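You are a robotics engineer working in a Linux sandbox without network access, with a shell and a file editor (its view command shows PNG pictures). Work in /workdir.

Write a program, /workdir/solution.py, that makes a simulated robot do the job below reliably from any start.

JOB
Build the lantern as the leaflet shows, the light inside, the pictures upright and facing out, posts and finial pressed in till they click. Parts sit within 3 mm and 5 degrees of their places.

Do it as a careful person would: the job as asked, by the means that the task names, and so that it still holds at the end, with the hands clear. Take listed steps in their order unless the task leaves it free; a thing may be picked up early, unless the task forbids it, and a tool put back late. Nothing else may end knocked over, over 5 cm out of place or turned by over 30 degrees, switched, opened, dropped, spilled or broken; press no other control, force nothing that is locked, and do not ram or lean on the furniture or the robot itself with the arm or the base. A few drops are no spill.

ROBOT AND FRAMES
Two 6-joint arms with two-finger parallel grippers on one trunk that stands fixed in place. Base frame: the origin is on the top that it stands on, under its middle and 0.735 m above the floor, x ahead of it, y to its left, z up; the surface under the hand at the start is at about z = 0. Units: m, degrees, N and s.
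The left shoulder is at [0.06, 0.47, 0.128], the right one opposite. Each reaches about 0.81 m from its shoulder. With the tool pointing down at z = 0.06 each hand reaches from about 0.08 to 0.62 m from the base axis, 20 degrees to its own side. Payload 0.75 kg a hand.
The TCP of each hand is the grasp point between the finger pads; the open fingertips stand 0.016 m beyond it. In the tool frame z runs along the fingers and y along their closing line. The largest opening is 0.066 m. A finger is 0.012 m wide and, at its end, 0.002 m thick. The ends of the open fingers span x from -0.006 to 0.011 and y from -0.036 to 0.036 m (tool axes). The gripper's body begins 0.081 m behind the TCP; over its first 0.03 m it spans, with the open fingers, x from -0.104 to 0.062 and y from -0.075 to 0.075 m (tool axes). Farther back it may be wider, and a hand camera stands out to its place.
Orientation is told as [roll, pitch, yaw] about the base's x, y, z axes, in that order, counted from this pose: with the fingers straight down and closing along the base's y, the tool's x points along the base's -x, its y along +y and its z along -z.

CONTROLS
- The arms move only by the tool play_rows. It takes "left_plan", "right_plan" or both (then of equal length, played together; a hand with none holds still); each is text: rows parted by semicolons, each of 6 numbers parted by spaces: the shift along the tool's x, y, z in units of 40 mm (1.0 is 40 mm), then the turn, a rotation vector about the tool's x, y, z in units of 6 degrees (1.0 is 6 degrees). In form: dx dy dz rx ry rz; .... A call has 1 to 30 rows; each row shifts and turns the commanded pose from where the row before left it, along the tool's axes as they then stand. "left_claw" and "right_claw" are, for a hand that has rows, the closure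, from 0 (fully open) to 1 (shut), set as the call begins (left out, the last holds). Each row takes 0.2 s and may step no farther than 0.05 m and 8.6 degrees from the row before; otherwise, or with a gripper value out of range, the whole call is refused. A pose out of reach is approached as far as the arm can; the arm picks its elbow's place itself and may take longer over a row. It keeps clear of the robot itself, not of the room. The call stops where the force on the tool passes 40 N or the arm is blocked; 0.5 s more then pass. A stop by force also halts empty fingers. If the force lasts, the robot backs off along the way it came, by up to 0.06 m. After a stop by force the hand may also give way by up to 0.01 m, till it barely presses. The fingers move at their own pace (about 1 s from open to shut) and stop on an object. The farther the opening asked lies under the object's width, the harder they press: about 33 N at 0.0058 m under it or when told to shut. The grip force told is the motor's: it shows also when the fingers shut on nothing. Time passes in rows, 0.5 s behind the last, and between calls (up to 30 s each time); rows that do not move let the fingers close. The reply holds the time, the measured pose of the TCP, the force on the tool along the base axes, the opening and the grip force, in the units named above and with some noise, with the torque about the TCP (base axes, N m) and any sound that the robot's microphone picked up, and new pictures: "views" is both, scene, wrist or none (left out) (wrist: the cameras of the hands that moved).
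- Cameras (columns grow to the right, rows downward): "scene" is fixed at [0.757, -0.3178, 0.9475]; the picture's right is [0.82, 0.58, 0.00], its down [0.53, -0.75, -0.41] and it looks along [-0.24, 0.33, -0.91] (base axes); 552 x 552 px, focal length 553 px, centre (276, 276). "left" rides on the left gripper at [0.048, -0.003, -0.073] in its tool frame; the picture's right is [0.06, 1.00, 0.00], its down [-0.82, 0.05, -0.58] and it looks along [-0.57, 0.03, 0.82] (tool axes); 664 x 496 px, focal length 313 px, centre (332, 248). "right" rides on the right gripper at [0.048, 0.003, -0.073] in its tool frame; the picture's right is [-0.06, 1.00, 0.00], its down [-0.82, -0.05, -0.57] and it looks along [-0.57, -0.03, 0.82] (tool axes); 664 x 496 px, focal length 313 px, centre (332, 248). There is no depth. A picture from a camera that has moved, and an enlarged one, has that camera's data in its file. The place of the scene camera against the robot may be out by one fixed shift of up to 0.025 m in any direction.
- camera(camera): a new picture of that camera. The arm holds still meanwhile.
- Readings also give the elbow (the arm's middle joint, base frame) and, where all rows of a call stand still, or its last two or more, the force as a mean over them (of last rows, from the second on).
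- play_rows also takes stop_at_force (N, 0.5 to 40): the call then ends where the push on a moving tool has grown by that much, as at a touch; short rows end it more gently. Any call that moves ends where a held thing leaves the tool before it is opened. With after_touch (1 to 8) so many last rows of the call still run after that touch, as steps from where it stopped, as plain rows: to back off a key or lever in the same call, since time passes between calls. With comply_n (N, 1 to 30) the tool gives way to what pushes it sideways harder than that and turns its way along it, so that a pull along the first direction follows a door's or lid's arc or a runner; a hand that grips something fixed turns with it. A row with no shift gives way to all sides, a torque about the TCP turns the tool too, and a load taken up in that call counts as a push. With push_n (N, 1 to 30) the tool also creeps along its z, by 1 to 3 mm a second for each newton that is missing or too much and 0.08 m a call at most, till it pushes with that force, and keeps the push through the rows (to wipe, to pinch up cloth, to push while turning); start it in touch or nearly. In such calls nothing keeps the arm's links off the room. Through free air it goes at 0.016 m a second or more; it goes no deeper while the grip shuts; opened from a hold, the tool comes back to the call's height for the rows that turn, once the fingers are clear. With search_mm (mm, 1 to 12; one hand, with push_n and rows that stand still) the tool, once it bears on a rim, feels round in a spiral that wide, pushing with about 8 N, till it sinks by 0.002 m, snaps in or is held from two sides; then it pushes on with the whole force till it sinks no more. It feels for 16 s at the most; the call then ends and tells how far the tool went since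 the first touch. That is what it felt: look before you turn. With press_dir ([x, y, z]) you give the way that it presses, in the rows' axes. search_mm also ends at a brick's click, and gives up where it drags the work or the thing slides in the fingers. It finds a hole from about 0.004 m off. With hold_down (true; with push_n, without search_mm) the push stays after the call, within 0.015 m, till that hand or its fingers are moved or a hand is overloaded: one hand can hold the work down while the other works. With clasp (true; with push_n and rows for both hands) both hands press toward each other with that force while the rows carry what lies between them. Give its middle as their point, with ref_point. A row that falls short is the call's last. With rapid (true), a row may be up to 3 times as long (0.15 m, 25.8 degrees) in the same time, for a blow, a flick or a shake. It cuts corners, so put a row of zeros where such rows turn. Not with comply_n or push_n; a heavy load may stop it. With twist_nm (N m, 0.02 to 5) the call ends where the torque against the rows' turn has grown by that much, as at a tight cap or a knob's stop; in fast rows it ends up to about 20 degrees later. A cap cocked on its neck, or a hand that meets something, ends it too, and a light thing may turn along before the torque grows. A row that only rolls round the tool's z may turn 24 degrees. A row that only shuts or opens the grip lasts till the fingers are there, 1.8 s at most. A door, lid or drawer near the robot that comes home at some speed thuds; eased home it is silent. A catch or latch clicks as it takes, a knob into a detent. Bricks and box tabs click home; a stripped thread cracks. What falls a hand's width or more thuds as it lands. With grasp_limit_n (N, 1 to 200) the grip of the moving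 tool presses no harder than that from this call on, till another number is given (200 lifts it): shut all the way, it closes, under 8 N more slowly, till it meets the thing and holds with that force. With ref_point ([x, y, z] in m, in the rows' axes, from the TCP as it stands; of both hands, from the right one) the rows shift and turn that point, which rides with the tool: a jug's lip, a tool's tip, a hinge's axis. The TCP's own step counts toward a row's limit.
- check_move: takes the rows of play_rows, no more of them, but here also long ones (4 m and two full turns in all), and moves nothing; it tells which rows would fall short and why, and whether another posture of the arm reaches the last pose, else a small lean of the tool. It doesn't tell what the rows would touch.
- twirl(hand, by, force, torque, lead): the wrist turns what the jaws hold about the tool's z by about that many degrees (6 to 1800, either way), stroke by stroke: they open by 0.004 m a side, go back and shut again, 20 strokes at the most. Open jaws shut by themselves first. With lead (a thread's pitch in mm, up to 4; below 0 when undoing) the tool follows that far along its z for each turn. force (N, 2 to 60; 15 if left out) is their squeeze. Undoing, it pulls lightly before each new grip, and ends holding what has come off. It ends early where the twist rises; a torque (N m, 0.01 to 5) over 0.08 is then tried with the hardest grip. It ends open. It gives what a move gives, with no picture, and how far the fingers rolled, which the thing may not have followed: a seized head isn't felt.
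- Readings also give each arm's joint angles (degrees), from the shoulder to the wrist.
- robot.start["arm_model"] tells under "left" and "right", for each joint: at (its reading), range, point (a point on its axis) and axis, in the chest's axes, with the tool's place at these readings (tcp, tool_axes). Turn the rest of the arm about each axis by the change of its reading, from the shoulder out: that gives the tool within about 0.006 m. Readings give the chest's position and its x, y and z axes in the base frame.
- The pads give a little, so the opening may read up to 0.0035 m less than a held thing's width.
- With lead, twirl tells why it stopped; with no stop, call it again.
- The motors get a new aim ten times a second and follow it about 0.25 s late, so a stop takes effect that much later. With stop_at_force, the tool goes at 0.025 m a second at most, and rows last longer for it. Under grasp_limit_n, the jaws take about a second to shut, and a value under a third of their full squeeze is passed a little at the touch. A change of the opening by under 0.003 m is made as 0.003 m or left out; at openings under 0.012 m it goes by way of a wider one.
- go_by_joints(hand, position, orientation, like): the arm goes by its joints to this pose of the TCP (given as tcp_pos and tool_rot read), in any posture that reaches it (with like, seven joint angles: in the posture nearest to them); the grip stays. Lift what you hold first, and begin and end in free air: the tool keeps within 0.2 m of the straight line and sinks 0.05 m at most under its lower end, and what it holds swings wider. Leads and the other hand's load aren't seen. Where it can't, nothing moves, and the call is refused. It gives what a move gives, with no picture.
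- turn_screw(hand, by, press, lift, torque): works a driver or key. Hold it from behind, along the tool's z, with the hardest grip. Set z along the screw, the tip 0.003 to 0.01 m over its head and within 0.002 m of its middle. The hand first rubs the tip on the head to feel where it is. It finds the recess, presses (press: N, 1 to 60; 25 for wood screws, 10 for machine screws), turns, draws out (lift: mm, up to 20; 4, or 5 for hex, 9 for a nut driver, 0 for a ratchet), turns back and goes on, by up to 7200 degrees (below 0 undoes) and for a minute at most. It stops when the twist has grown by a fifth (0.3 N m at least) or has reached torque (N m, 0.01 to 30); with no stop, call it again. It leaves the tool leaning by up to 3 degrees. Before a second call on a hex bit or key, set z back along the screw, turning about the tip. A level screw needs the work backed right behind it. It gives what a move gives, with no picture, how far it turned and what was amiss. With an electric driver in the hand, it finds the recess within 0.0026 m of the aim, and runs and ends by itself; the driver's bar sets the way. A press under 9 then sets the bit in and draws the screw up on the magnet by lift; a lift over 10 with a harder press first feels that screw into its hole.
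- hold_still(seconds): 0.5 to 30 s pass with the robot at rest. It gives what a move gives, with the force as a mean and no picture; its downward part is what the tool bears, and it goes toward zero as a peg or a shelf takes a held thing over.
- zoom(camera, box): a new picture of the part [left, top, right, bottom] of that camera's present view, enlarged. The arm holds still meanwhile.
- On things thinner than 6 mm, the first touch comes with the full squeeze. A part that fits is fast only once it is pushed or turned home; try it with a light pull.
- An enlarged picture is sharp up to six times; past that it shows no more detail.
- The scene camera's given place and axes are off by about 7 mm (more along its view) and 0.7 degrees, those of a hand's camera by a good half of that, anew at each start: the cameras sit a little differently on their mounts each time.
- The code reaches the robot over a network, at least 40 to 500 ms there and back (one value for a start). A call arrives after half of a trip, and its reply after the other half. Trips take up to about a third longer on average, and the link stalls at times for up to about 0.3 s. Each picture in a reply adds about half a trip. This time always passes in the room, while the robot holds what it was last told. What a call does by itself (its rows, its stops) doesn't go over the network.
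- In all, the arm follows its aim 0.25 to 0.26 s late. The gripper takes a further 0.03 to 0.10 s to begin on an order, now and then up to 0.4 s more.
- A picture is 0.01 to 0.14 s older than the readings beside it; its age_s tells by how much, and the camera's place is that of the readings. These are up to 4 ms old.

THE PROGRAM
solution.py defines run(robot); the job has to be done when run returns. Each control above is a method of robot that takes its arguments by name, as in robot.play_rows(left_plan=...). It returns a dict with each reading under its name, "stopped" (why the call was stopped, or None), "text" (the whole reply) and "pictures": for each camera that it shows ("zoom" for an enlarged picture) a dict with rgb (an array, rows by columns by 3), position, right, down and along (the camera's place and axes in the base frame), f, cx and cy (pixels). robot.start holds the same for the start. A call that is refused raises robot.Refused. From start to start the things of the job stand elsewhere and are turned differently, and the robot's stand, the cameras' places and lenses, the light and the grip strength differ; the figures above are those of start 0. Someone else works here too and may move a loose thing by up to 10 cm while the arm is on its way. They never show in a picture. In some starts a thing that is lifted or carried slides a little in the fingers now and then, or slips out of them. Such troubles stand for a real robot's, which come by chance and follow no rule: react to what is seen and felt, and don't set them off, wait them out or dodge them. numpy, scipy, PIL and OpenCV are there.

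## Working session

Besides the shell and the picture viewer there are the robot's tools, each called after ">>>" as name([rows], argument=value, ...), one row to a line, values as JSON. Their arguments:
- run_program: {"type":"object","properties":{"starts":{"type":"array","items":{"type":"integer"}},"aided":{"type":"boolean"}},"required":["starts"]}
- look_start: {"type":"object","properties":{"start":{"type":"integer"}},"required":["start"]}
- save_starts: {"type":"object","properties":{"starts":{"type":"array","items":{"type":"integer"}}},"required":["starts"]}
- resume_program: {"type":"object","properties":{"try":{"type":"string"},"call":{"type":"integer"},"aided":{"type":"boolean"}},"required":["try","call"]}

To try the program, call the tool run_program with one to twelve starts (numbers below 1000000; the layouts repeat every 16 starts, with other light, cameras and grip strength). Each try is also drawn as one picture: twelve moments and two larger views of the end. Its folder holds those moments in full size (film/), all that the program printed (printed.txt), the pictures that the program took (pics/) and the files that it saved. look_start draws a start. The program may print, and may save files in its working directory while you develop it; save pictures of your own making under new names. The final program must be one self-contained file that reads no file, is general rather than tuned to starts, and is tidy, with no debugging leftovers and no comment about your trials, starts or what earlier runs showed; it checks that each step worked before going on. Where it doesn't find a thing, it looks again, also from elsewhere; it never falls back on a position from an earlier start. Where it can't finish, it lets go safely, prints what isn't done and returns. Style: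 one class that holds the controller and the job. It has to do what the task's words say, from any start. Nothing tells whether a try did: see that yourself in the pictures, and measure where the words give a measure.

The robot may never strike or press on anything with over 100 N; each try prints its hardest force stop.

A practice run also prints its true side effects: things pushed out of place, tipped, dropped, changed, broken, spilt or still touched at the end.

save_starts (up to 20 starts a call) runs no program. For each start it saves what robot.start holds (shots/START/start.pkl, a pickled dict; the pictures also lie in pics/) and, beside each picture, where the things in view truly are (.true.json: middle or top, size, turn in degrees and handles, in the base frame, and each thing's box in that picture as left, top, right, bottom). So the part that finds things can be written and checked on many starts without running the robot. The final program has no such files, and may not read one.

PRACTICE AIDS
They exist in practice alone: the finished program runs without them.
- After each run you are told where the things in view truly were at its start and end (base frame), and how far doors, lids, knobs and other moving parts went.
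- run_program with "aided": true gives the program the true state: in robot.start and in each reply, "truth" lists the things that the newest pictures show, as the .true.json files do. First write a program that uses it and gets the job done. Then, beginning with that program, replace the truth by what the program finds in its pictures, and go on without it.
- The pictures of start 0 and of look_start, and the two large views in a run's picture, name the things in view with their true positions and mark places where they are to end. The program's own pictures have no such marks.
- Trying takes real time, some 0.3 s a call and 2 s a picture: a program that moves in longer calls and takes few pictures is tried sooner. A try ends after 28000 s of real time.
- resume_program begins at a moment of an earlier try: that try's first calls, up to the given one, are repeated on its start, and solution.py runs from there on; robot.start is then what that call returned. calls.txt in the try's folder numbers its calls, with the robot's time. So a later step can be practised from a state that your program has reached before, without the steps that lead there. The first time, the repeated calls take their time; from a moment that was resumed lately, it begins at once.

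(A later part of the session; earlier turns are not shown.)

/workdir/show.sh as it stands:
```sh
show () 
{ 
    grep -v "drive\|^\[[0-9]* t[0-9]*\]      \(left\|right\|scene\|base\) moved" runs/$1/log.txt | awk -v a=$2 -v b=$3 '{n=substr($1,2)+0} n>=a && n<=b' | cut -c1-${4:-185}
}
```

View /workdir/v/pan.png

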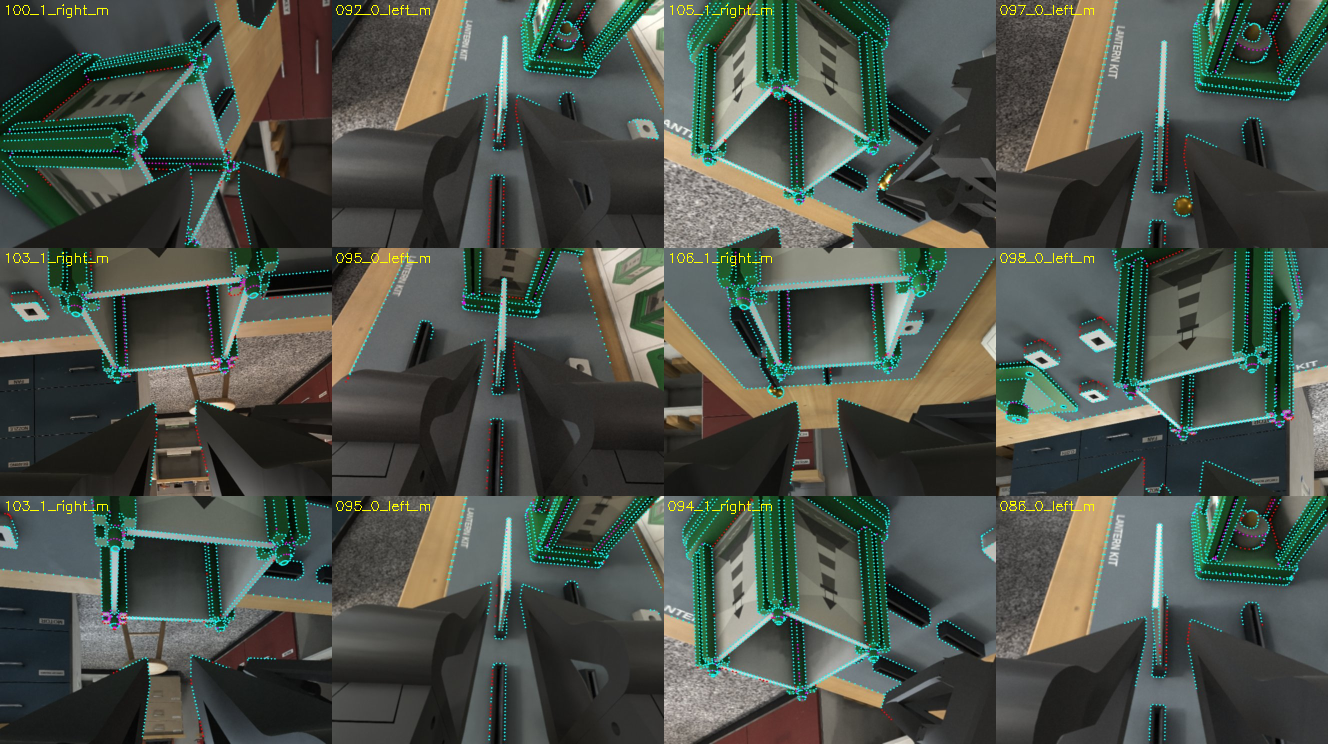

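```bash
cd /workdir && . ./show.sh; n=$(grep "panel is not where" runs/031_start80/log.txt | head -1 | sed 's/\[\([0-9]*\) .*/\1/'); show 031_start80 $((n-5)) $((n+22)) 165 | grep -v "> glide\|> travel" | head -30; echo; n=$(grep "missed the puck" runs/031_start81/log.txt | head -1 | sed 's/\[\([0-9]*\) .*/\1/'); show 031_start81 $((n-14)) $((n+36)) 165 | grep "plan\|take\|claw [lr]\|measure\|moved\|recogn"
```

```text
[333 t591] glance base 0.99/214
[334 t591] glance roof 0.94/192
[335 t591] glance finial 1.00/31
[335 t591] CHECKPOINT panel 335
[335 t591] =========== INSTALL panel [-38.0 0.0 0.0 | z 0.00 0.00 1.00 y -0.00 -1.00 0.00]
[335 t591]   plan panel left 4.1 relay
[335 t591] > take left panel [-0.0 34.7 48.5 | z 0.00 -0.97 -0.26 y 1.00 0.00 0.00]
[335 t591] > reach_for left panel [-0.0 34.7 48.5 | z 0.00 -0.97 -0.26 y 1.00 0.00 0.00]
[338 t608]    WIDE panel 1 0.71
[338 t608] measure #70 left:0.76/182 scene:0.95/342 lantern 0.95/62
[338 t608]      panel moved (0.4 4.2 0.4 | -0.7 11.0 -4.1) sd (0.5 1.5 0.9 | 0.9 0.4 0.3) sup 0.67/104 [552.2 165.6 11.4 | z 0.23 0.01 0.97 y 0.06 1.00 -0.02]
[338 t608] PRINT Setback: the panel is not where it was.
[338 t608] > recover
[341 t622] glance base 0.98/214
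[342 t622] glance roof 0.94/192
[343 t622] glance finial 1.00/31
[343 t622] CHECKPOINT panel 343
[343 t622] =========== INSTALL panel [-38.0 0.0 0.0 | z 0.00 0.00 1.00 y -0.00 -1.00 0.00]
[343 t622]   plan panel left 4.0 relay
[343 t622] > take left panel [0.0 34.7 48.5 | z 0.00 -0.97 -0.26 y 1.00 -0.00 0.00]
[343 t622] > reach_for left panel [0.0 34.7 48.5 | z 0.00 -0.97 -0.26 y 1.00 -0.00 0.00]
[346 t631]    WIDE panel 1 0.85
[346 t631] measure #71 left:0.93/309 scene:0.95/309 lantern 0.84/54
[346 t631]      panel moved (1.1 -2.8 0.3 | 0.6 -8.9 0.5) sd (0.3 1.3 0.8 | 0.9 0.3 0.4) sup 0.84/92 [553.3 162.9 11.7 | z 0.08 -0.00 1.00 y 0.05 1.00 0.00]
[349 t635]    WIDE panel 1 0.95
[349 t635] measure #72 left:0.97/296 scene:0.97/298 lantern 0.91/45
[349 t635]      panel moved (-2.3 0.2 1.6 | -6.1 2.2 3.7) sd (0.3 1.4 0.9 | 1.3 0.2 0.3) sup 0.99/104 [551.1 163.0 13.3 | z 0.11 0.11 0.99 y -0.02 0.99 -0.11]
[354 t644]   claw left 0.0 -> 1.8 32.8
[357 t647] measure #73 left:0.91/205 scene:0.99/313 lantern 0.91/61
[357 t647]      panel moved (-3.3 -0.2 3.2 | -0.3 -4.0 -0.4) sd (0.7 0.1 0.8 | 0.1 1.1 0.1) sup 0.93/136 [549.6 158.8 44.7 | z 0.11 0.16 0.98 y -0.03 0.99 -0.16]

[42 t69] measure #13 right:0.93/386 lantern 0.87/22
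[44 t69] recognise #14 finial 2 [ 0.43 -0.21  0.02] 0.94 [428.7 -223.7 19.8 | z 0.53 0.85 0.01 y -0.85 0.53 -0.00]
[44 t69]   plan puck left 19.3 relay
[44 t69] > take left puck [-3.1 5.2 33.9 | z 0.44 -0.55 -0.71 y 0.67 0.73 -0.16]
[47 t104] measure #15 left:0.98/144 scene:1.00/67 lantern 0.00/0
[47 t104]      puck moved (0.6 -0.4 0.6 | -0.5 -0.3 0.0) sd (0.3 0.6 0.7 | 0.6 0.7 0.0) sup 0.97/90 [645.2 45.9 0.6 | z 0.01 -0.01 1.00 y 0.00 1.00 0.01]
[50 t106] measure #16 left:0.88/134 scene:0.98/66 lantern 0.00/0
[50 t106]      puck moved (0.1 -0.3 -0.1 | 0.4 0.2 -0.0) sd (0.3 0.4 0.3 | 0.5 0.5 0.0) sup 0.81/89 [645.3 45.6 0.5 | z 0.02 -0.01 1.00 y 0.00 1.00 0.01]
[53 t111]   claw left 0.0 -> 15.6 32.9
[54 t113]   claw left 60.0 -> 60.0 0.0
[64 t128] recognise #17 puck 1 [ 0.61 -0.11  0.03] 0.43 [598.5 -99.4 21.5 | z 0.70 -0.71 -0.06 y 0.71 0.70 -0.01]
[65 t128] recognise #18 puck 1 [0.54 0.08 0.03] 0.44 [552.7 82.7 11.0 | z 0.00 0.00 1.00 y -0.09 1.00 -0.00]
[66 t128] recognise #19 puck 1 [0.65 0.06 0.03] 0.94 [649.1 58.8 -0.0 | z -0.00 0.00 1.00 y 0.00 1.00 -0.00]
[69 t147] measure #20 left:0.93/70 lantern 0.91/32
[71 t147] recognise #21 puck 2 [0.65 0.06 0.02] 0.90 [648.9 58.9 0.2 | z 0.02 0.01 1.00 y -0.00 1.00 -0.01]
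[71 t147]   plan puck left 18.6 relay
[71 t147] > take left puck [-3.6 4.9 33.9 | z 0.48 -0.51 -0.71 y 0.60 0.78 -0.16]
[75 t172] measure #22 left:0.95/150 scene:0.97/77 lantern 0.00/0
[75 t172]      puck moved (0.1 -0.1 0.1 | 0.4 -0.8 -0.0) sd (0.3 0.5 0.6 | 0.7 0.7 0.0) sup 0.92/97 [649.0 58.8 0.4 | z 0.01 -0.00 1.00 y 0.00 1.00 0.00]
[78 t175] measure #23 left:0.91/140 scene:0.97/77 lantern 0.00/0
[78 t175]      puck moved (0.1 -0.1 0.0 | 0.7 0.5 -0.0) sd (0.3 0.4 0.3 | 0.5 0.5 0.0) sup 0.87/103 [649.1 58.7 0.4 | z 0.02 -0.01 1.00 y 0.00 1.00 0.01]
[83 t184]   claw left 0.0 -> 42.3 33.2
[86 t186] measure #24 left:0.96/160 scene:0.98/65 lantern 0.00/0
[86 t186]      puck moved (0.6 -0.7 -0.4 | 0.1 0.1 -0.2) sd (0.1 0.1 0.3 | 0.3 0.4 0.3) sup 0.93/103 [649.3 58.2 39.7 | z 0.01 -0.01 1.00 y 0.00 1.00 0.01]
[86 t186]   plan puck left 3.0 
[89 t197] measure #25 right:0.93/345 lantern 1.00/56
```

```bash
cd /workdir && wc -l src/*.py && cat src/a_head.py src/c_parts.py
```

```text
   105 src/a_head.py
    78 src/b_mesh.py
   264 src/c_parts.py
   333 src/d_vision.py
   156 src/e_arm.py
   301 src/f_robot.py
   313 src/g_sight.py
   376 src/h_hand.py
   135 src/j_job.py
  2061 total
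"""Builds the lantern kit with two soft arms.

Every part has a small solid model. Fitting the edges of these models to the pictures tells
where the parts and the hands truly are; the arms are then steered by what is left to go.
"""
import contextlib
import itertools
from collections import Counter
from operator import attrgetter, itemgetter
from types import SimpleNamespace

import cv2
import numpy as np
from scipy import ndimage
from scipy.linalg import block_diag
from scipy.sparse.csgraph import dijkstra
from scipy.spatial.distance import cdist
from scipy.spatial.transform import Rotation

MM = 0.001
DEG = np.pi / 180
HANDS = ("left", "right")
X, Y, Z = np.eye(3)
DOWN = np.diag([-1.0, 1.0, -1.0])
FIRST, COST = itemgetter(0), attrgetter("cost")
SETBACKS = RuntimeError, np.linalg.LinAlgError


# ---------------------------------------------------------------- poses

def unit(v):
    return np.asarray(v, float) / max(np.linalg.norm(v), 1e-12)


def turn(vector):
    """Rotation matrix of a rotation vector."""
    return cv2.Rodrigues(np.asarray(vector, float))[0]


def turn_vector(rot):
    return Rotation.from_matrix(rot).as_rotvec()


def about_z(a):
    c, s = np.cos(a), np.sin(a)
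    return np.array([[c, -s, 0], [s, c, 0], [0, 0, 1]])


def about_y(a):
    c, s = np.cos(a), np.sin(a)
    return np.array([[c, 0, s], [0, 1, 0], [-s, 0, c]])


def pose(place=(0, 0, 0), rot=None):
    out = np.eye(4)
    out[:3, 3] = place
    if rot is not None:
        out[:3, :3] = rot
    return out


def inverse(a):
    return pose(-a[:3, :3].T @ a[:3, 3], a[:3, :3].T)


def apply(a, points):
    return np.asarray(points, float) @ a[:3, :3].T + a[:3, 3]


def shifted(a, shift):
    return pose(a[:3, 3] + shift, a[:3, :3])


def nudged(a, step):
    """The pose shifted by step[:3] and turned about its own origin by step[3:]."""
    return pose(a[:3, 3] + step[:3], turn(step[3:]) @ a[:3, :3])


def step_between(a, b):
    return np.r_[b[:3, 3] - a[:3, 3], turn_vector(b[:3, :3] @ a[:3, :3].T)]


def pivoted(lever):
    """Takes a small step about a pivot to the step of a frame that lies a lever away from it."""
    return np.block([[np.eye(3), np.cross(lever, np.eye(3))], [np.zeros((3, 3)), np.eye(3)]])


def spread(mm, deg):
    """Covariance of a pose from its uncertainties in mm and degrees."""
    return np.diag(np.r_[np.broadcast_to(mm, 3) * MM, np.broadcast_to(deg, 3) * DEG] ** 2)


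def node(name, at, mesh=None, parent=None, **more):
    """A frame in the world, with the solid that it carries; `at` is its pose in the parent."""
    return SimpleNamespace(name=name, at=at, mesh=mesh, parent=parent, **more)


def world(item):
    return item.at if item.parent is None else world(item.parent) @ item.at


def rides_on(item, other):
    return item is not None and (item is other or rides_on(item.parent, other))




# ---------------------------------------------------------------- the kit (mm)

PITCH, POST_BODY, PANEL_SIZE, ROOF_TOP = 38.0, 80.0, (3.1, 67.2, 79.0), 37.3
CORNERS = oblong(PITCH)
ALL_ROUND, QUARTER_ROUND = range(0, 360, 30), range(0, 90, 30)
# The slack in a resting part's height (mm) and tilt (degrees).
FLAT, LYING, LEANING = (0.3, 1), (0.8, 3), (5, 9)


def kind(faces, boxes, **more):
    """A solid to look for, with boxes (low, high, corner radius) to keep clear of.

    A loose part also has: the areas of its coloured patches, the share of its outline that a good fit finds, its
    middle and radius, the ways it can rest (tilt, height of the middle, yaws, slack), the width at which it is
    gripped, how many turns about its axis are alike, and how deep it enters its seat. One that clicks has the
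    push (N) that a grip on its sides can give, and the height of a ledge on which the fingertips can bear instead.
    """
    boxes = np.array([np.r_[np.add(low, high) / 2, np.subtract(high, low) / 2, corner] for low, high, corner in boxes])
    return dict(mesh=mesh_of(faces), boxes=boxes * MM, **more)


def column(half, low, high, corner=0.0):
    return (-half, -half, low), (half, half, high), corner


def board_kind():
    wood = solid([ring(oblong(149.8, 299.5), z) for z in (-11, -3.5)], WOOD)
    return kind(wood + [(BOARD, [ring(oblong(146.5, 297), 0)])], [((-150, -300, -11), (150, 300, 0), 0)])


def base_kind():
    sockets = [[ring(oblong(h), z, at) for h, z in ((5.38, 0), (4.17, -1.6), (4.17, -11))] for at in CORNERS]
    recess = [ring(circle(r, 32), z) for r, z in ((24, 0), (22.5, -1.3), (22.5, -10))]
    body = [ring(oblong(h, corner=c), z) for h, c, z in ((52, 6, -18), (52, 6, -10.01), (50, 4, -10), (50, 4, 0))]
    faces = solid(body, GREEN, sockets + [recess]) + pit(recess, GREEN)
    return kind(faces + [face for socket in sockets for face in pit(socket, HOLE)], [column(52, -18, 0, 6)],
                patches={GREEN: 0.011}, good=0.85, middle=Z * 20 * MM, radius=0.09,
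                rests=[(0, 38, ALL_ROUND, FLAT)])


def post_kind():
    def section(half):
        side = np.array([(8, -half), (4, -half), (4, half), (8, half), (8, 8)])
        return np.vstack([side @ turn(Z * k * np.pi / 2)[:2, :2].T for k in range(4)])

    body = solid([ring(section(h), z) for h, z in ((1.85, 0), (1.85, POST_BODY - 3.1), (3.35, POST_BODY))], GREEN)
    pin = lathe([(3.1, POST_BODY), (3.1, POST_BODY + 5), (1.5, POST_BODY + 7)], GREEN, 16)
    tenon = solid([ring(oblong(h), z) for h, z in ((2.8, -9), (4, -7.5), (4, 0))], GREEN)
    return kind(body + pin + tenon, [column(8, 0, POST_BODY), column(3.5, -9, POST_BODY + 7)],
                patches={GREEN: 0.0016}, good=0.76, middle=Z * 40 * MM, radius=0.05,
                rests=[(90, 8, ALL_ROUND, LYING), (78, 15, ALL_ROUND, LEANING), (102, 15, ALL_ROUND, LEANING),
                       (0, 51, QUARTER_ROUND, LYING)],
                width=0.016, turns=4, entry=0.009, push=36, ledge=POST_BODY)


def roof_kind():
    holes = [[ring(circle(3.6, 12), z, at) for z in (5, 0)] for at in CORNERS]
    plate = solid([ring(oblong(52, corner=6), z) for z in (0, 5)], GREEN, holes)
    cap = solid([ring(oblong(31), 5), ring(oblong(14), 22)], GREEN)
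    bore = [ring(circle(r, 16), ROOF_TOP - depth) for r, depth in ((5, 0), (4.1, 1.3), (4.1, 11))]
    neck = lathe([(12, 22), (12, ROOF_TOP)], GREEN, pits=[bore])
    faces = plate + cap + neck + pit(bore, HOLE) + [face for hole in holes for face in walls(hole, HOLE)]
    return kind(faces, [column(52, 0, 5, 6), column(27, 5, 12), column(21, 12, 17), column(15, 17, 22),
                        column(12, 22, ROOF_TOP, 12)],
                patches={GREEN: 0.011}, good=0.85, middle=Z * 10 * MM, radius=0.075,
                rests=[(0, 10, QUARTER_ROUND, FLAT), (0, 12, QUARTER_ROUND, LEANING)],
                width=0.024, turns=4, entry=0.007)


def puck_kind():
    faces = lathe([(22, 0), (22, 22.4)], WHITE, 32) + lathe([(9.1, 22.4), (7.8, 28), (4.6, 32)], GOLD, 16)
    return kind(faces, [column(22, 0, 22.4, 22), column(9, 22.4, 34, 9)],
                patches={GOLD: 2.5e-4, WHITE: 0.0018}, good=0.8, middle=Z * 20 * MM, radius=0.03,
                rests=[(0, 20, (0, 5), FLAT), (22, 25, ALL_ROUND[::2], LEANING), (90, 22, ALL_ROUND, LEANING)],
                width=0.044, turns=48, entry=0.01)


def finial_kind():
    profile = [(2.6, -9), (3.9, -7.5), (3.9, 0), (9, 0), (9, 10), (7, 13), (4, 13.2), (6.7, 15.6),
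               (7.8, 19.6), (6, 24.6), (1, 27)]
    return kind(lathe(profile, GOLD, 16), [column(4, -9, 0, 4), column(9, 0, 13, 9), column(7.5, 13, 26, 7.5)],
                patches={GOLD: 4e-4}, good=0.78, middle=Z * 10 * MM, radius=0.02,
                rests=[(91, 9, ALL_ROUND, LYING), (70, 11, ALL_ROUND, LEANING), (112, 11, ALL_ROUND, LEANING)],
                width=0.018, turns=48, entry=0.009, push=20, ledge=13)


def block_kind(size, tone, corner=0.0):
    x, y, z = size
    return kind(solid([ring(oblong(x / 2, y / 2, corner), level) for level in (0, z)], tone),
                [((-x / 2, -y / 2, 0), (x / 2, y / 2, z), corner)])


def panel_kind():
    return block_kind(PANEL_SIZE, WHITE) | dict(
        patches={WHITE: 0.005}, good=0.9, middle=Z * 40 * MM, radius=0.05,
        rests=[(50, 27, ALL_ROUND, LEANING), (90, 1.5, ALL_ROUND, FLAT)],
        width=0.003, turns=1, entry=0.08)


KINDS = dict(board=board_kind(), base=base_kind(), post=post_kind(), roof=roof_kind(), puck=puck_kind(),
             finial=finial_kind(), panel=panel_kind(),
             holder=block_kind((24, 24, 11), GREY, 2), rack=block_kind((10.2, 75, 14), BLACK),
             leaflet=kind(block((-4, -205, 0), (0, 205, 310), WHITE), [((-50, -212, 0), (4, 212, 315), 0)]))

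# Places on the board, from the middle of its top.
POST_HOLDERS = [(x, y) for y in (-125, -195) for x in (7, 85)]
PANEL_RACKS = [(x, y) for y in (128.1, 230.3) for x in (0, 85)]
FINIAL_HOLDER = (-95, 130)
BOARD_TOP = 11 * MM


def thing(name, at, parent=None):
    return node(name, at, parent=parent, tracked=True, masks=True, cov=spread(0.3, 0.3), home=at,
                lost=False, studied=True, clicked=False, seated=False, **KINDS[name])


def doubt(part, mm, deg):
    """Covariance of a part's pose, in its parent's axes.

    The base stands flat, round parts are not spun, and what is held turns about the fingertips.
    """
    axis = np.r_[0, 0, 0, part.at[:3, 2]]
    keep = np.eye(6) - 0.99 * np.outer(axis, axis) * (part.name in ("puck", "finial"))
    if part.name == "base":
        keep = np.diag((1, 1, 0.005, 0.005, 0.005, 1))
    if part.parent.name in HANDS:
        keep = pivoted(part.at[:3, 3] - PINCH) @ keep
    return keep @ spread(mm, deg) @ keep.T


# ---------------------------------------------------------------- the gripper (mm, tool frame)

PINCH = np.array([3.5, 0, 12]) * MM
WIDEST, OPENING, RELEASE = 0.066, 0.016, 0.012
BACK, LIFT, HOVER, SLIDE = 0.04, 0.035, 0.024, 0.03
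HEADROOM = 0.04
PLAIN, DETOUR = 7, 2.5
# How far (mm, degrees) a part may be off, in the order tried: in the fingers, where it lies, in a rack, in its seat.
SLIDES = [((1, 0.5, 1), (1, 2, 1)), ((4, 0.6, 4), (2, 10, 4)), ((10, 1, 10), (10, 20, 10))]
STRAYS = [(1.5, 2), (4, 6), (8, 12)]
LEANS = [((0.5, 1.5, 0.5), (0.5, 3, 1)), ((1.5, 3, 1), (1, 8, 2))]
SEATINGS = [((0.7, 0.7, 2), 1.5), ((2, 2, 5), 4)]
JOLT = 2, 2
TRIES, DARING = 8, 6 * MM
CLICKING = ("post", "finial")
# Depth of a panel's leading corner in its groove (mm), its shift toward the other post (mm), and its slant (degrees).
PANEL_ENTRY = [(-4, 1.2, 5), (-2, 1.2, 5), (0, 1.2, 5), (1.5, 1, 5), (3, 0, 5), (4, -1, 5), (5.5, -1.8, 5),
               (7, -2.2, 5), (9, -2.2, 4), (11, -1.8, 3), (13, -1, 2)]


def pinch(point, bearing, tilt, roll=0):
    """The tool's pose on a part when it pinches a point; a positive tilt has the camera on top."""
    rot = about_z(bearing * DEG) @ turn(X * roll * DEG) @ about_y(tilt * DEG) @ DOWN
    return pose(np.multiply(point, MM) - rot @ PINCH, rot)


def leaning(tilt):
    return (tilt / 50) ** 2 + np.clip(-tilt / 30, 0, 1)


def over_ledge(height, tilt):
    """The pinch on a part's axis that has the lowest corner of the fingertips just over a ledge."""
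    return pinch((0, 0, height + 1.5 + 4 * np.cos(tilt * DEG) + 5 * np.sin(abs(tilt) * DEG)), 0, tilt)


# (dislike, tool pose on the part)
GRIPS = dict(
    puck=[(leaning(tilt) + abs(roll) / 4, pinch((0, 0, 19), 0, tilt, roll))
          for tilt in range(-65, 66, 5) for roll in (0, -12, 12)]
    + [(leaning(tilt) + 7, pinch((0, 0, 23), bearing, tilt, roll))
       for tilt in range(-60, 61, 2) if abs(tilt) > 30 for bearing in (0, 2.5, 5) for roll in (-9, 9)],
    post=[(leaning(tilt), pinch((0, 0, 66), 0, tilt)) for tilt in range(-120, 121, 10)],
    roof=[(leaning(tilt), pinch((0, 0, 31), bearing, tilt))
          for tilt in range(-50, 51, 10) for bearing in range(0, 90, 15)],
    finial=[(leaning(tilt) / 2, pinch((0, 0, 9), 0, tilt)) for tilt in range(-140, 141, 10)]
    + [(leaning(tilt) / 2 + abs(roll) / 6, pinch((0, 0, 5), 0, tilt, roll))
       for tilt in range(-150, 151, 10) for roll in (-30, -15, 15, 30)],
    panel=[((slant / 70) ** 2 + abs(y) / 60 + 0.3 * (side * (square + slant) < 0),
            pinch((0, y, z), 90 * side, side * (square + slant)))
           for y, z, square in ((0, 69, 0), (20, 69, 15), (-20, 69, -15), (24, 42, 90), (-24, 42, -90), (0, 10, 180))
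           for slant in range(-75, 76, 15) for side in (1, -1)])


def finger_section(back):
    """Low x, high x, inner y and outer y of a finger that far back from its tip."""
    x0, x1 = -1.35 - 0.372 * min(back, 68), 8.65 + 0.198 * min(back, 68) + np.interp(back, (28, 42, 70), (0, 8, 3))
    return x0, x1, min(0.104 * back, 7), min(1.1 + 0.446 * back, 26)


def finger_mesh(side, backs):
    rings = []
    for back in backs:
        x0, x1, y0, y1 = finger_section(back)
        rings.append(ring([(x1, y1 * side), (x0, y1 * side), (x0, y0 * side), (x1, y0 * side)][::side], 16 - back))
    return mesh_of(solid(rings, BLACK))


def finger_balls():
    balls = []
    for back in (1, 4, 8, 13, 19, 26, 34, 43, 53, 64, 77, 90):
        x0, x1, y0, y1 = finger_section(back)
        radius = (y1 - y0) / 2 + 0.3
        balls += [(x, (y0 + y1) / 2, 16 - back, radius) for x in np.linspace(x0 + radius, x1 - radius, 3)]
    return np.array(balls) * MM


FINGER_BALLS = finger_balls()
PALM_BALLS = MM * np.array(
    [(x, y, -92, 13) for x in (-10, 10) for y in np.linspace(-54, 54, 7)]
    + [(x, y, z, 7) for x in (-16, 0, 16) for y in (-69, 69) for z in (-87, -98)]
    + [(x, y, z, 16) for x, z in ((-96, -111), (-78, -119)) for y in (-9, 9)]
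    + [(51, 0, -79, 13), (34, 0, -88, 10), (-55, 0, -122, 16), (-32, 0, -122, 20),
       (0, 0, -125, 30), (0, 0, -160, 31), (0, 0, -200, 38)])
PALM = mesh_of(block((-23, -75, -104), (23, 75, -81), BLACK) + block((-110, -22, -134), (-45, 22, -96), BLACK)
               + block((-45, -25, -225), (28, 25, -104), BLACK))
LENS = mesh_of(block((30, -9, -90), (62, 9, -69), BLACK))
FOREARM = mesh_of(block((-30, -30, -20), (30, 30, 300), BLACK))


def finger_pair(gap):
    finger = FINGER_BALLS + (0, gap / 2, 0, 0)
    return finger, finger * (1, -1, 1, 1)


def hand_balls(gap):
    """Balls (x, y, z, radius) that fill the gripper."""
    return np.vstack([*finger_pair(gap), PALM_BALLS])


def part_balls(part):
    """Points on the edges of a part's boxes, as balls without a radius."""
    points = []
    for box in part.boxes:
        half = box[3:6] - 0.3 * box[6] * (X + Y)
        steps = [np.linspace(-h, h, 2 + int(h / 0.012)) for h in half]
        points += [(*(box[:3] + p), 0) for p in itertools.product(*steps) if np.isclose(np.abs(p), half).sum() > 1]
    return np.array(points)


def placed(at, balls):
    return np.c_[apply(at, balls[:, :3]), balls[:, 3]]


def boxes_of(things):
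    """The things' boxes in the world: axes, middles, half sizes and corner radii."""
    rows = [(world(t)[:3, :3], apply(world(t), box[:3]), box[3:6], box[6]) for t in things for box in t.boxes]
    return [np.array(v) for v in zip(*rows)]


def gaps(balls, boxes, table=True):
    """How far each ball is from the nearest box or the table."""
    axes, middles, halves, corners = boxes
    local = balls[:, :3] @ np.hstack(axes) - np.einsum("bi,bij->bj", middles, axes).ravel()
    beyond = np.abs(local.reshape(len(balls), -1, 3)) - halves
    x, y, z = beyond[..., 0] + corners, beyond[..., 1] + corners, beyond[..., 2]
    flat = np.hypot(np.maximum(x, 0), np.maximum(y, 0)) + np.minimum(np.maximum(x, y), 0) - corners
    apart = np.hypot(np.maximum(flat, 0), np.maximum(z, 0)) + np.minimum(np.maximum(flat, z), 0)
    return np.minimum(apart.min(axis=1), balls[:, 2] if table else np.inf) - balls[:, 3]


def gap_between(a, b):
    return (cdist(a[:, :3], b[:, :3]) - a[:, 3:] - b[:, 3]).min()
```

```bash
cd /workdir && cat src/g_sight.py
```

```text
    # ------------------------------------------------------------ looking

    def snap(self, camera, focus=None, radius=0.06):
        """A new view from a camera, enlarged round the focus if there is one."""
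        if focus is not None:
            local, size = apply(inverse(world(camera)), focus), np.array(camera.wide.size)
            half = size * np.clip(radius * camera.wide.f / max(local[2], NEAR) / size.min(), 1 / 12, 1 / 2)
            middle = np.clip(pixels(camera.wide, local), half, size - half)
            box = np.round(np.r_[middle - half, middle + half]).astype(int).tolist()
            return view_of(self.call("zoom", camera=camera.name, box=box)["pictures"]["zoom"], camera)
        return view_of(self.call("camera", camera=camera.name)["pictures"][camera.name], camera)

    def close_ups(self, part, cameras, point=None):
        """Views of a part: whole ones from a hand that is at it, enlarged ones from farther off."""
        focus, views = apply(world(part), part.middle if point is None else point), []
        for camera in cameras:
            near = np.linalg.norm(world(camera)[:3, 3] - focus) < 0.16
            views.append(self.snap(camera) if near else self.snap(camera, focus, part.radius + 0.04))
        return views

    def all_cameras(self):
        return [arm.camera for arm in self.arms] + [self.scene]

    def bodies(self):
        return self.things + [part for arm in self.arms for part in (*arm.fingers, arm.palm, arm.lens, arm.forearm)]

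    def family(self, part):
        """A part with all that stands on it."""
        return [other for other in [self.base, *self.parts] if rides_on(other, part)]

    def measure(self, views, part=None, doubts=()):
        """Fits the hands, the cameras, the loose base and a part to the views, and learns the arms' errors."""
        bodies, base = self.bodies(), self.base
        frames = [arm.tool for arm in self.arms] + [self.scene, base] + ([part] if part else [])
        expected, before = [frame.at for frame in frames], [np.trace(arm.tool.cov) for arm in self.arms]
        self.scene.cov = self.scene.cov + spread(0.1, 0.02)
        base.cov = base.cov + doubt(base, 0.3, 0.3)
        for arm in self.arms:
            own = [view for view in views if view.camera is arm.camera]
            if own and np.trace(arm.tool.cov[:3, :3]) > (1.2 * MM) ** 2:
                lock_on(own, bodies, arm.tool, [t for t in self.things if t is not arm.held], widening(arm.tool.cov))
        if np.trace(base.cov[:3, :3]) > (1.5 * MM) ** 2 and not base.lost:
            lock_on(views, bodies, base, self.family(base), widening(base.cov))
        if part:
            lock_on(views, bodies, part, [part], [doubt(part, *each) for each in doubts], part.good)
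        result = fit(views, bodies, [(f, at, f.cov + spread(0.005, 0.001)) for f, at in zip(frames, expected)])
        share, length = support(result, self.family(base))
        if length > 60 and share < 0.6:
            for frame, at in zip(frames, expected):
                frame.at = at
            base.cov = base.cov + doubt(base, *JOLT)
            raise RuntimeError("the base is not where it was")
        for k, frame in enumerate(frames):
            frame.cov = result.cov[6 * k:6 * k + 6, 6 * k:6 * k + 6]
        for arm, unsure in zip(self.arms, before):
            if any(view.camera is arm.camera for view in views) and np.trace(arm.tool.cov) < 0.8 * unsure:
                error, noise = step_between(arm.read, arm.tool.at), arm.tool.cov + spread(0.05, 0.02)
                arm.sights = (arm.sights + [(posture(arm.shoulder, arm.q, arm.mileage), error, noise)])[-70:]
                arm.errors = error_model(arm.sights)
        return result

    def sees(self, part, views, doubts):
        """Measures a part, and tells whether it is there; one that is hidden is taken to be."""
        expected = part.at
        if glance(views, self.bodies(), part, [part])[1] < HIDDEN:
            self.measure(views)
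            return True
        there = evidence(*support(self.measure(views, part, doubts), [part])) > -1.5
        if not there:
            part.at = expected
        return there

    # ------------------------------------------------------------ watching with a free hand

    @staticmethod
    def lookouts(arm, focus):
        """Tool poses from which the hand's camera has the focus clear of its fingers."""
        mount = arm.camera.at
        sight = mount[:3, :3] @ unit((0, -0.33, 1))
        pitch = np.arctan2(sight[0], sight[2])
        for bearing, rise, distance, roll in itertools.product(
                range(0, 360, 15), (25, 35, 48, 62), (0.2, 0.27, 0.35), (0, 90, 180, 270)):
            rot = about_z(bearing * DEG) @ about_y((90 + rise) * DEG) @ about_z(roll * DEG)
            eye = focus - distance * rot[:, 2]
            rot = rot @ about_y(-pitch)
            yield pose(eye - rot @ mount[:3, 3], rot)

    def watch(self, arm, focus, busy=()):
        """Puts the hand where its camera sees the focus past all things and past the other arm at its busy poses."""
        other, camera = self.other(arm), arm.camera
        crowd = np.vstack([self.filled(other, tool) for tool in [other.tool.at, *busy]])
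        blinds = np.vstack([self.filled(other, tool) for tool in busy or [other.tool.at]])
        space, now = self.space(arm, others=crowd), joints_for(arm.shoulder, arm.tool.at)
        scene_line, tries, rated = unit(focus - self.scene.at[:3, 3]), [], []
        for tool in [arm.tool.at, *self.lookouts(arm, focus)]:
            q, eye = joints_for(arm.shoulder, tool), tool @ camera.at
            line, (u, v) = focus - eye[:3, 3], pixels(camera.wide, apply(inverse(eye), focus)) / camera.wide.size
            if in_range(q, 3 * DEG) and abs(u - 0.5) < 0.3 and 0.08 < v < 0.36 and line @ eye[:3, 2] > 0.1:
                effort = 0.3 * strain(q) + 0.8 * span(now, q) + 0.4 * (tool is not arm.tool.at)
                effort += self.setbacks(arm, q, 0.12)
                tries.append((effort + 2 * np.linalg.norm(line) + 3 * (unit(line) @ scene_line) ** 2, tool, q, line))
        for cost, tool, q, line in sorted(tries, key=FIRST):
            if len(rated) > 5 and cost > min(rated, key=FIRST)[0]:
                break
            if self.room(space, q) > 0.035:
                ray = np.c_[focus - np.outer(np.linspace(0.03, 0.2, 18), unit(line)), np.zeros(18)]
                free = min(gaps(ray, space.boxes).min(), gap_between(ray, blinds) + 0.005)
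                rated.append((cost + 3 * np.clip(1 - free / 0.012, 0, 1.5), tool))
        tool = min(rated, key=FIRST)[1] if rated else self.parking(arm)
        if tool is not arm.tool.at:
            self.travel(arm, tool)
            self.rest(arm)
            self.measure([self.snap(camera)])

    # ------------------------------------------------------------ finding the kit

    def set_kit(self):
        """Makes the model of the board and what stands on it; the leaflet's stand is a slope behind it.

        The panels lean loosely in their racks, so their edges are not used to measure anything else.
        """
        self.board = board = thing("board", np.eye(4))
        self.base = thing("base", pose(Z * 18 * MM), board)
        self.base.cov = doubt(self.base, 0.5, 0.5)
        self.posts = [thing("post", pose(np.r_[at, 11] * MM), board) for at in POST_HOLDERS]
        self.panels = [thing("panel", pose(np.r_[at, 0] * MM), board) for at in PANEL_RACKS]
        for panel in self.panels:
            panel.tracked = False
        self.puck, self.roof, self.finial = (thing(name, np.eye(4), board) for name in ("puck", "roof", "finial"))
        self.parts = [self.puck, *self.posts, *self.panels, self.roof, self.finial]
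        self.kit = [board, self.base, *self.posts, *self.panels]
        self.kit += [thing("holder", pose(np.r_[at, 0] * MM), board) for at in POST_HOLDERS + [FINIAL_HOLDER]]
        self.kit += [thing("rack", pose(np.r_[at, 0] * MM), board) for at in PANEL_RACKS]
        self.leaflet = thing("leaflet", pose((-0.195, 0, -BOARD_TOP), about_y(-27.5 * DEG)), board)

    def calibrate_camera(self, arm):
        """Finds how the hand's camera sits on its mount from the outline of the fingers."""
        camera, nominal, tries = arm.camera, arm.camera.at, []
        views = [view_of(self.robot.start["pictures"][arm.name], camera), self.snap(camera)]
        for seed in range(8):
            camera.at = nominal
            coarse(views, arm.fingers, camera, camera.cov * (1 + seed % 2), seed)
            result = fit(views, arm.fingers, [(camera, nominal, camera.cov)], (12, 6, 4))
            tries.append((support(result, arm.fingers)[0], camera.at))
        camera.at = max(tries, key=FIRST)[1]

    def blobs(self, view, part):
        """Where patches of the part's colours lie that the model does not explain, the best in size first."""
        green, gold, wood = hues(view.rgb)
        light, bodies, camera, found = view.rgb.mean(axis=2), self.bodies(), world(view.camera), []
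        shades = {GREEN: green, GOLD: gold * (light > 35),
                  WHITE: (1 - green) * (1 - wood) * (light > 1.2 * np.median(light))}
        drawn, leaflet = render(view, bodies), [k for k, body in enumerate(bodies) if body is self.leaflet]
        for tone, area in part.patches.items():
            explained = np.isin(drawn.tone, (tone, HOLE, GREY)) | np.isin(drawn.body, leaflet)
            mask = (shades[tone] > 0.5) & ~ndimage.binary_dilation(explained[drawn.face], iterations=2)
            if tone == WHITE:
                mask = ndimage.binary_opening(mask, iterations=2)
            labels, _ = ndimage.label(ndimage.binary_dilation(mask, iterations=2))
            for k, box in enumerate(ndimage.find_objects(labels)):
                rows, columns = np.nonzero((labels[box] == k + 1) & mask[box])
                middle = columns.mean() + box[1].start, rows.mean() + box[0].start
                ray = camera[:3, :3] @ np.r_[(middle - view.centre) / view.f, 1]
                depth = (0.025 - camera[2, 3]) / min(ray[2], -1e-3)
                place, size = camera[:3, 3] + depth * ray, len(rows) * (depth / view.f) ** 2
                if 0.2 < place[0] < 0.74 and abs(place[1]) < 0.6 and area / 8 < size < area * 6:
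                    found.append((abs(np.log(size / area)), place))
        return [place for _, place in sorted(found, key=FIRST)]

    def find_kit(self):
        """Finds the board by the green base on it, and ties the world frame to it."""
        board, kit = self.board, self.kit
        bodies, scene = self.bodies() + kit, (self.scene, self.scene.at, self.scene.cov)
        view, tries = self.snap(self.scene, (0.38, -0.04, 0), 0.45), []
        for place in self.blobs(view, self.base)[:5]:
            board.at = pose((*place[:2], BOARD_TOP))
            coarse([view], bodies, board, spread((12, 12, 8), (0.7, 0.7, 5)))
            tries.append((support(fit([view], bodies, [(board, board.at, spread(10, 2))]), kit)[0], board.at))
        share, seen = max(tries, key=FIRST, default=(0, None))
        if share < 0.4:
            return False
        board.at = pose((*seen[:2, 3], BOARD_TOP), about_z(np.arctan2(seen[1, 0], seen[0, 0])))
        self.scene.at = board.at @ inverse(seen) @ self.scene.at
        on_table = board, board.at, spread((15, 15, 0.01), (0.01, 0.01, 6))
        self.scene.cov = fit([view], bodies, [scene, on_table]).cov[:6, :6]
        fit([view], bodies, [scene])
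        self.things, leaflet = kit + [self.leaflet], self.leaflet
        if lock_on([view], self.bodies(), leaflet, [leaflet], widening(spread((15, 20, 1), (0.2, 0.5, 3))), 0.7) < 0.4:
            leaflet.boxes = leaflet.boxes + (0.015, 0, 0, 0.015, 0.03, 0, 0)
        leaflet.tracked = False
        return True

    def face_panel(self, panel):
        """Measures how a panel leans in its rack, and turns its model so that x points out of the picture."""
        view, = self.close_ups(panel, [self.scene])
        bodies, panel.tracked = self.bodies(), True
        lock_on([view], bodies, panel, [panel], [doubt(panel, *each) for each in LEANS], panel.good)
        panel.tracked = False
        drawn = render(view, bodies)
        face = np.isin(drawn.body[drawn.face], [k for k, body in enumerate(bodies) if body is panel])
        light = view.rgb.mean(axis=2)[ndimage.binary_erosion(face, iterations=12)]
        if len(light) > 2000:
            pictured = np.percentile(light, 3) < 0.75 * np.percentile(light, 80)
            if pictured != (apply(inverse(world(panel)), self.scene.at[:3, 3])[0] > 0):
                panel.at = panel.at @ pose(rot=about_z(np.pi))
        panel.home = panel.at

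    def find_hands(self):
        """Lets each hand look at the base from high up, and moves the world frame to where the arms have it."""
        for arm in self.arms:
            side = np.sign(arm.shoulder[1])
            rot = about_z(side * 90 * DEG) @ about_y(40 * DEG) @ about_z(np.pi) @ DOWN
            self.travel(arm, pose(self.board.at[:3, 3] + (-0.03, side * 0.17, 0.2), rot))
            self.measure([self.snap(arm.camera)])
        shift = np.mean([step_between(arm.tool.at, arm.read) for arm in self.arms], axis=0) * (1, 1, 0, 0, 0, 0)
        for frame in (self.board, self.scene):
            frame.at = nudged(frame.at, shift)
        for arm in self.arms:
            arm.sights = [(at, error + shift, noise) for at, error, noise in arm.sights]
            arm.errors = error_model(arm.sights) if arm.sights else None
        self.sense()

    # ------------------------------------------------------------ finding loose parts

    def resting(self, part, place, eye):
        """The poses in which a part may rest on the line from an eye to a place, each with its slack."""
        inset = ((0.15, 0.3) - np.abs(apply(inverse(self.board.at), place)[:2])).min()
        for floor in itertools.compress((0, BOARD_TOP), (inset < 0.015, inset > -0.015)):
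            for tilt, height, yaws, slack in part.rests:
                middle = place + (eye - place) * (floor + height * MM - place[2]) / (eye - place)[2]
                for yaw in yaws:
                    at = pose(middle, about_z(yaw * DEG) @ about_y(tilt * DEG)) @ pose(-part.middle)
                    yield inverse(self.board.at) @ at, slack

    def recognise(self, part, place, views):
        """Tries the ways a part can rest at about this place, keeps the likeliest, and tells the best support."""
        family, part.tracked, wide, tries = self.family(part), True, 5 + 40 * part.radius, []
        bodies = [body for body in self.bodies() if not rides_on(body, part)] + family
        tools = [(arm.tool, arm.tool.at, arm.tool.cov) for arm in self.arms if arm.camera is views[0].camera]
        for expected, (mm, deg) in self.resting(part, place, world(views[0].camera)[:3, 3]):
            part.at = expected
            cov = doubt(part, (wide, wide, mm), (deg, deg, 14))
            coarse(views, bodies, part, cov)
            share, length = support(fit(views, bodies, [(part, expected, cov), *tools]), family)
            off = step_between(expected, part.at)
            odds = evidence(share, length) - (deg + off @ np.linalg.solve(cov, off)) / 4
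            tries.append((odds, share * (length > HIDDEN), part.at))
            for tool, at, _ in tools:
                tool.at = at
        part.at, part.cov = max(tries, key=FIRST)[2], doubt(part, 2, 3)
        return max(share for _, share, _ in tries)

    def spot(self, part, views):
        """Looks for a loose part in the views, and enters it in the model if it is there."""
        self.things = [item for item in self.things if not rides_on(item, part)]
        part.parent, part.lost, tries = self.board, True, []
        for view, place in ((view, place) for view in views for place in self.blobs(view, part)[:4]):
            tries.append((self.recognise(part, place, [self.snap(view.camera, place, part.radius + 0.03)]), part.at))
            if tries[-1][0] > part.good:
                break
        share, part.at = max(tries, key=FIRST, default=(0, part.at))
        if share > SURE:
            self.things += self.family(part)
            part.lost = part.studied = part.tracked = False

    def study(self, part):
        """Looks at a part from a hand as well, since one view leaves its place and tilt in doubt."""
        place = apply(world(part), part.middle)
        arm = min(self.arms, key=lambda each: np.linalg.norm(place - each.shoulder) + bool(each.held))
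        self.watch(arm, place)
        views = [self.snap(camera, place, part.radius + 0.03) for camera in (arm.camera, self.scene)]
        part.lost, part.studied = self.recognise(part, place, views) < SURE, True

    def scene_views(self):
        middle = self.board.at[:3, 3]
        return [self.snap(self.scene, middle + (0, side * 0.22, 0), 0.3) for side in (-1, 1)]

    def search_views(self):
        """Ever more views of the table: as it is, with the arms out of the way, then from the hands."""
        yield from self.scene_views()
        for arm in self.arms:
            self.park(arm)
        yield from self.scene_views()
        for out, ahead in itertools.product((0.26, 0.08), (0.1, -0.1)):
            for arm in self.arms:
                self.watch(arm, apply(self.board.at, (ahead, np.sign(arm.shoulder[1]) * out, 0)))
                yield self.snap(arm.camera)

    def in_place(self, part):
        """Whether the scene camera leaves the part where the model has it."""
        share, length = glance(self.close_ups(part, [self.scene]), self.bodies(), part, self.family(part))
        return length < 15 or share > 0.45

    def review(self):
        """Checks that the loose things still lie where the model has them, and looks for those that do not."""
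        for part in (self.base, self.puck, self.roof, self.finial):
            if part.parent is self.board and not part.lost:
                part.lost = not self.in_place(part)
        for part in self.parts:
            if part.parent is self.base and part.lost:
                part.lost = not self.in_place(part)
                part.seated &= not part.lost
        for part in (*self.posts, *self.panels):
            if part.lost and any(item is part for item in self.things):
                part.parent, part.at = self.board, part.home
                part.lost = not self.in_place(part)
        for part in (self.base, *self.parts):
            if part.lost:
                self.spot(part, self.search_views())
        for part in (self.base, *self.parts):
            if not part.studied:
                self.study(part)
```

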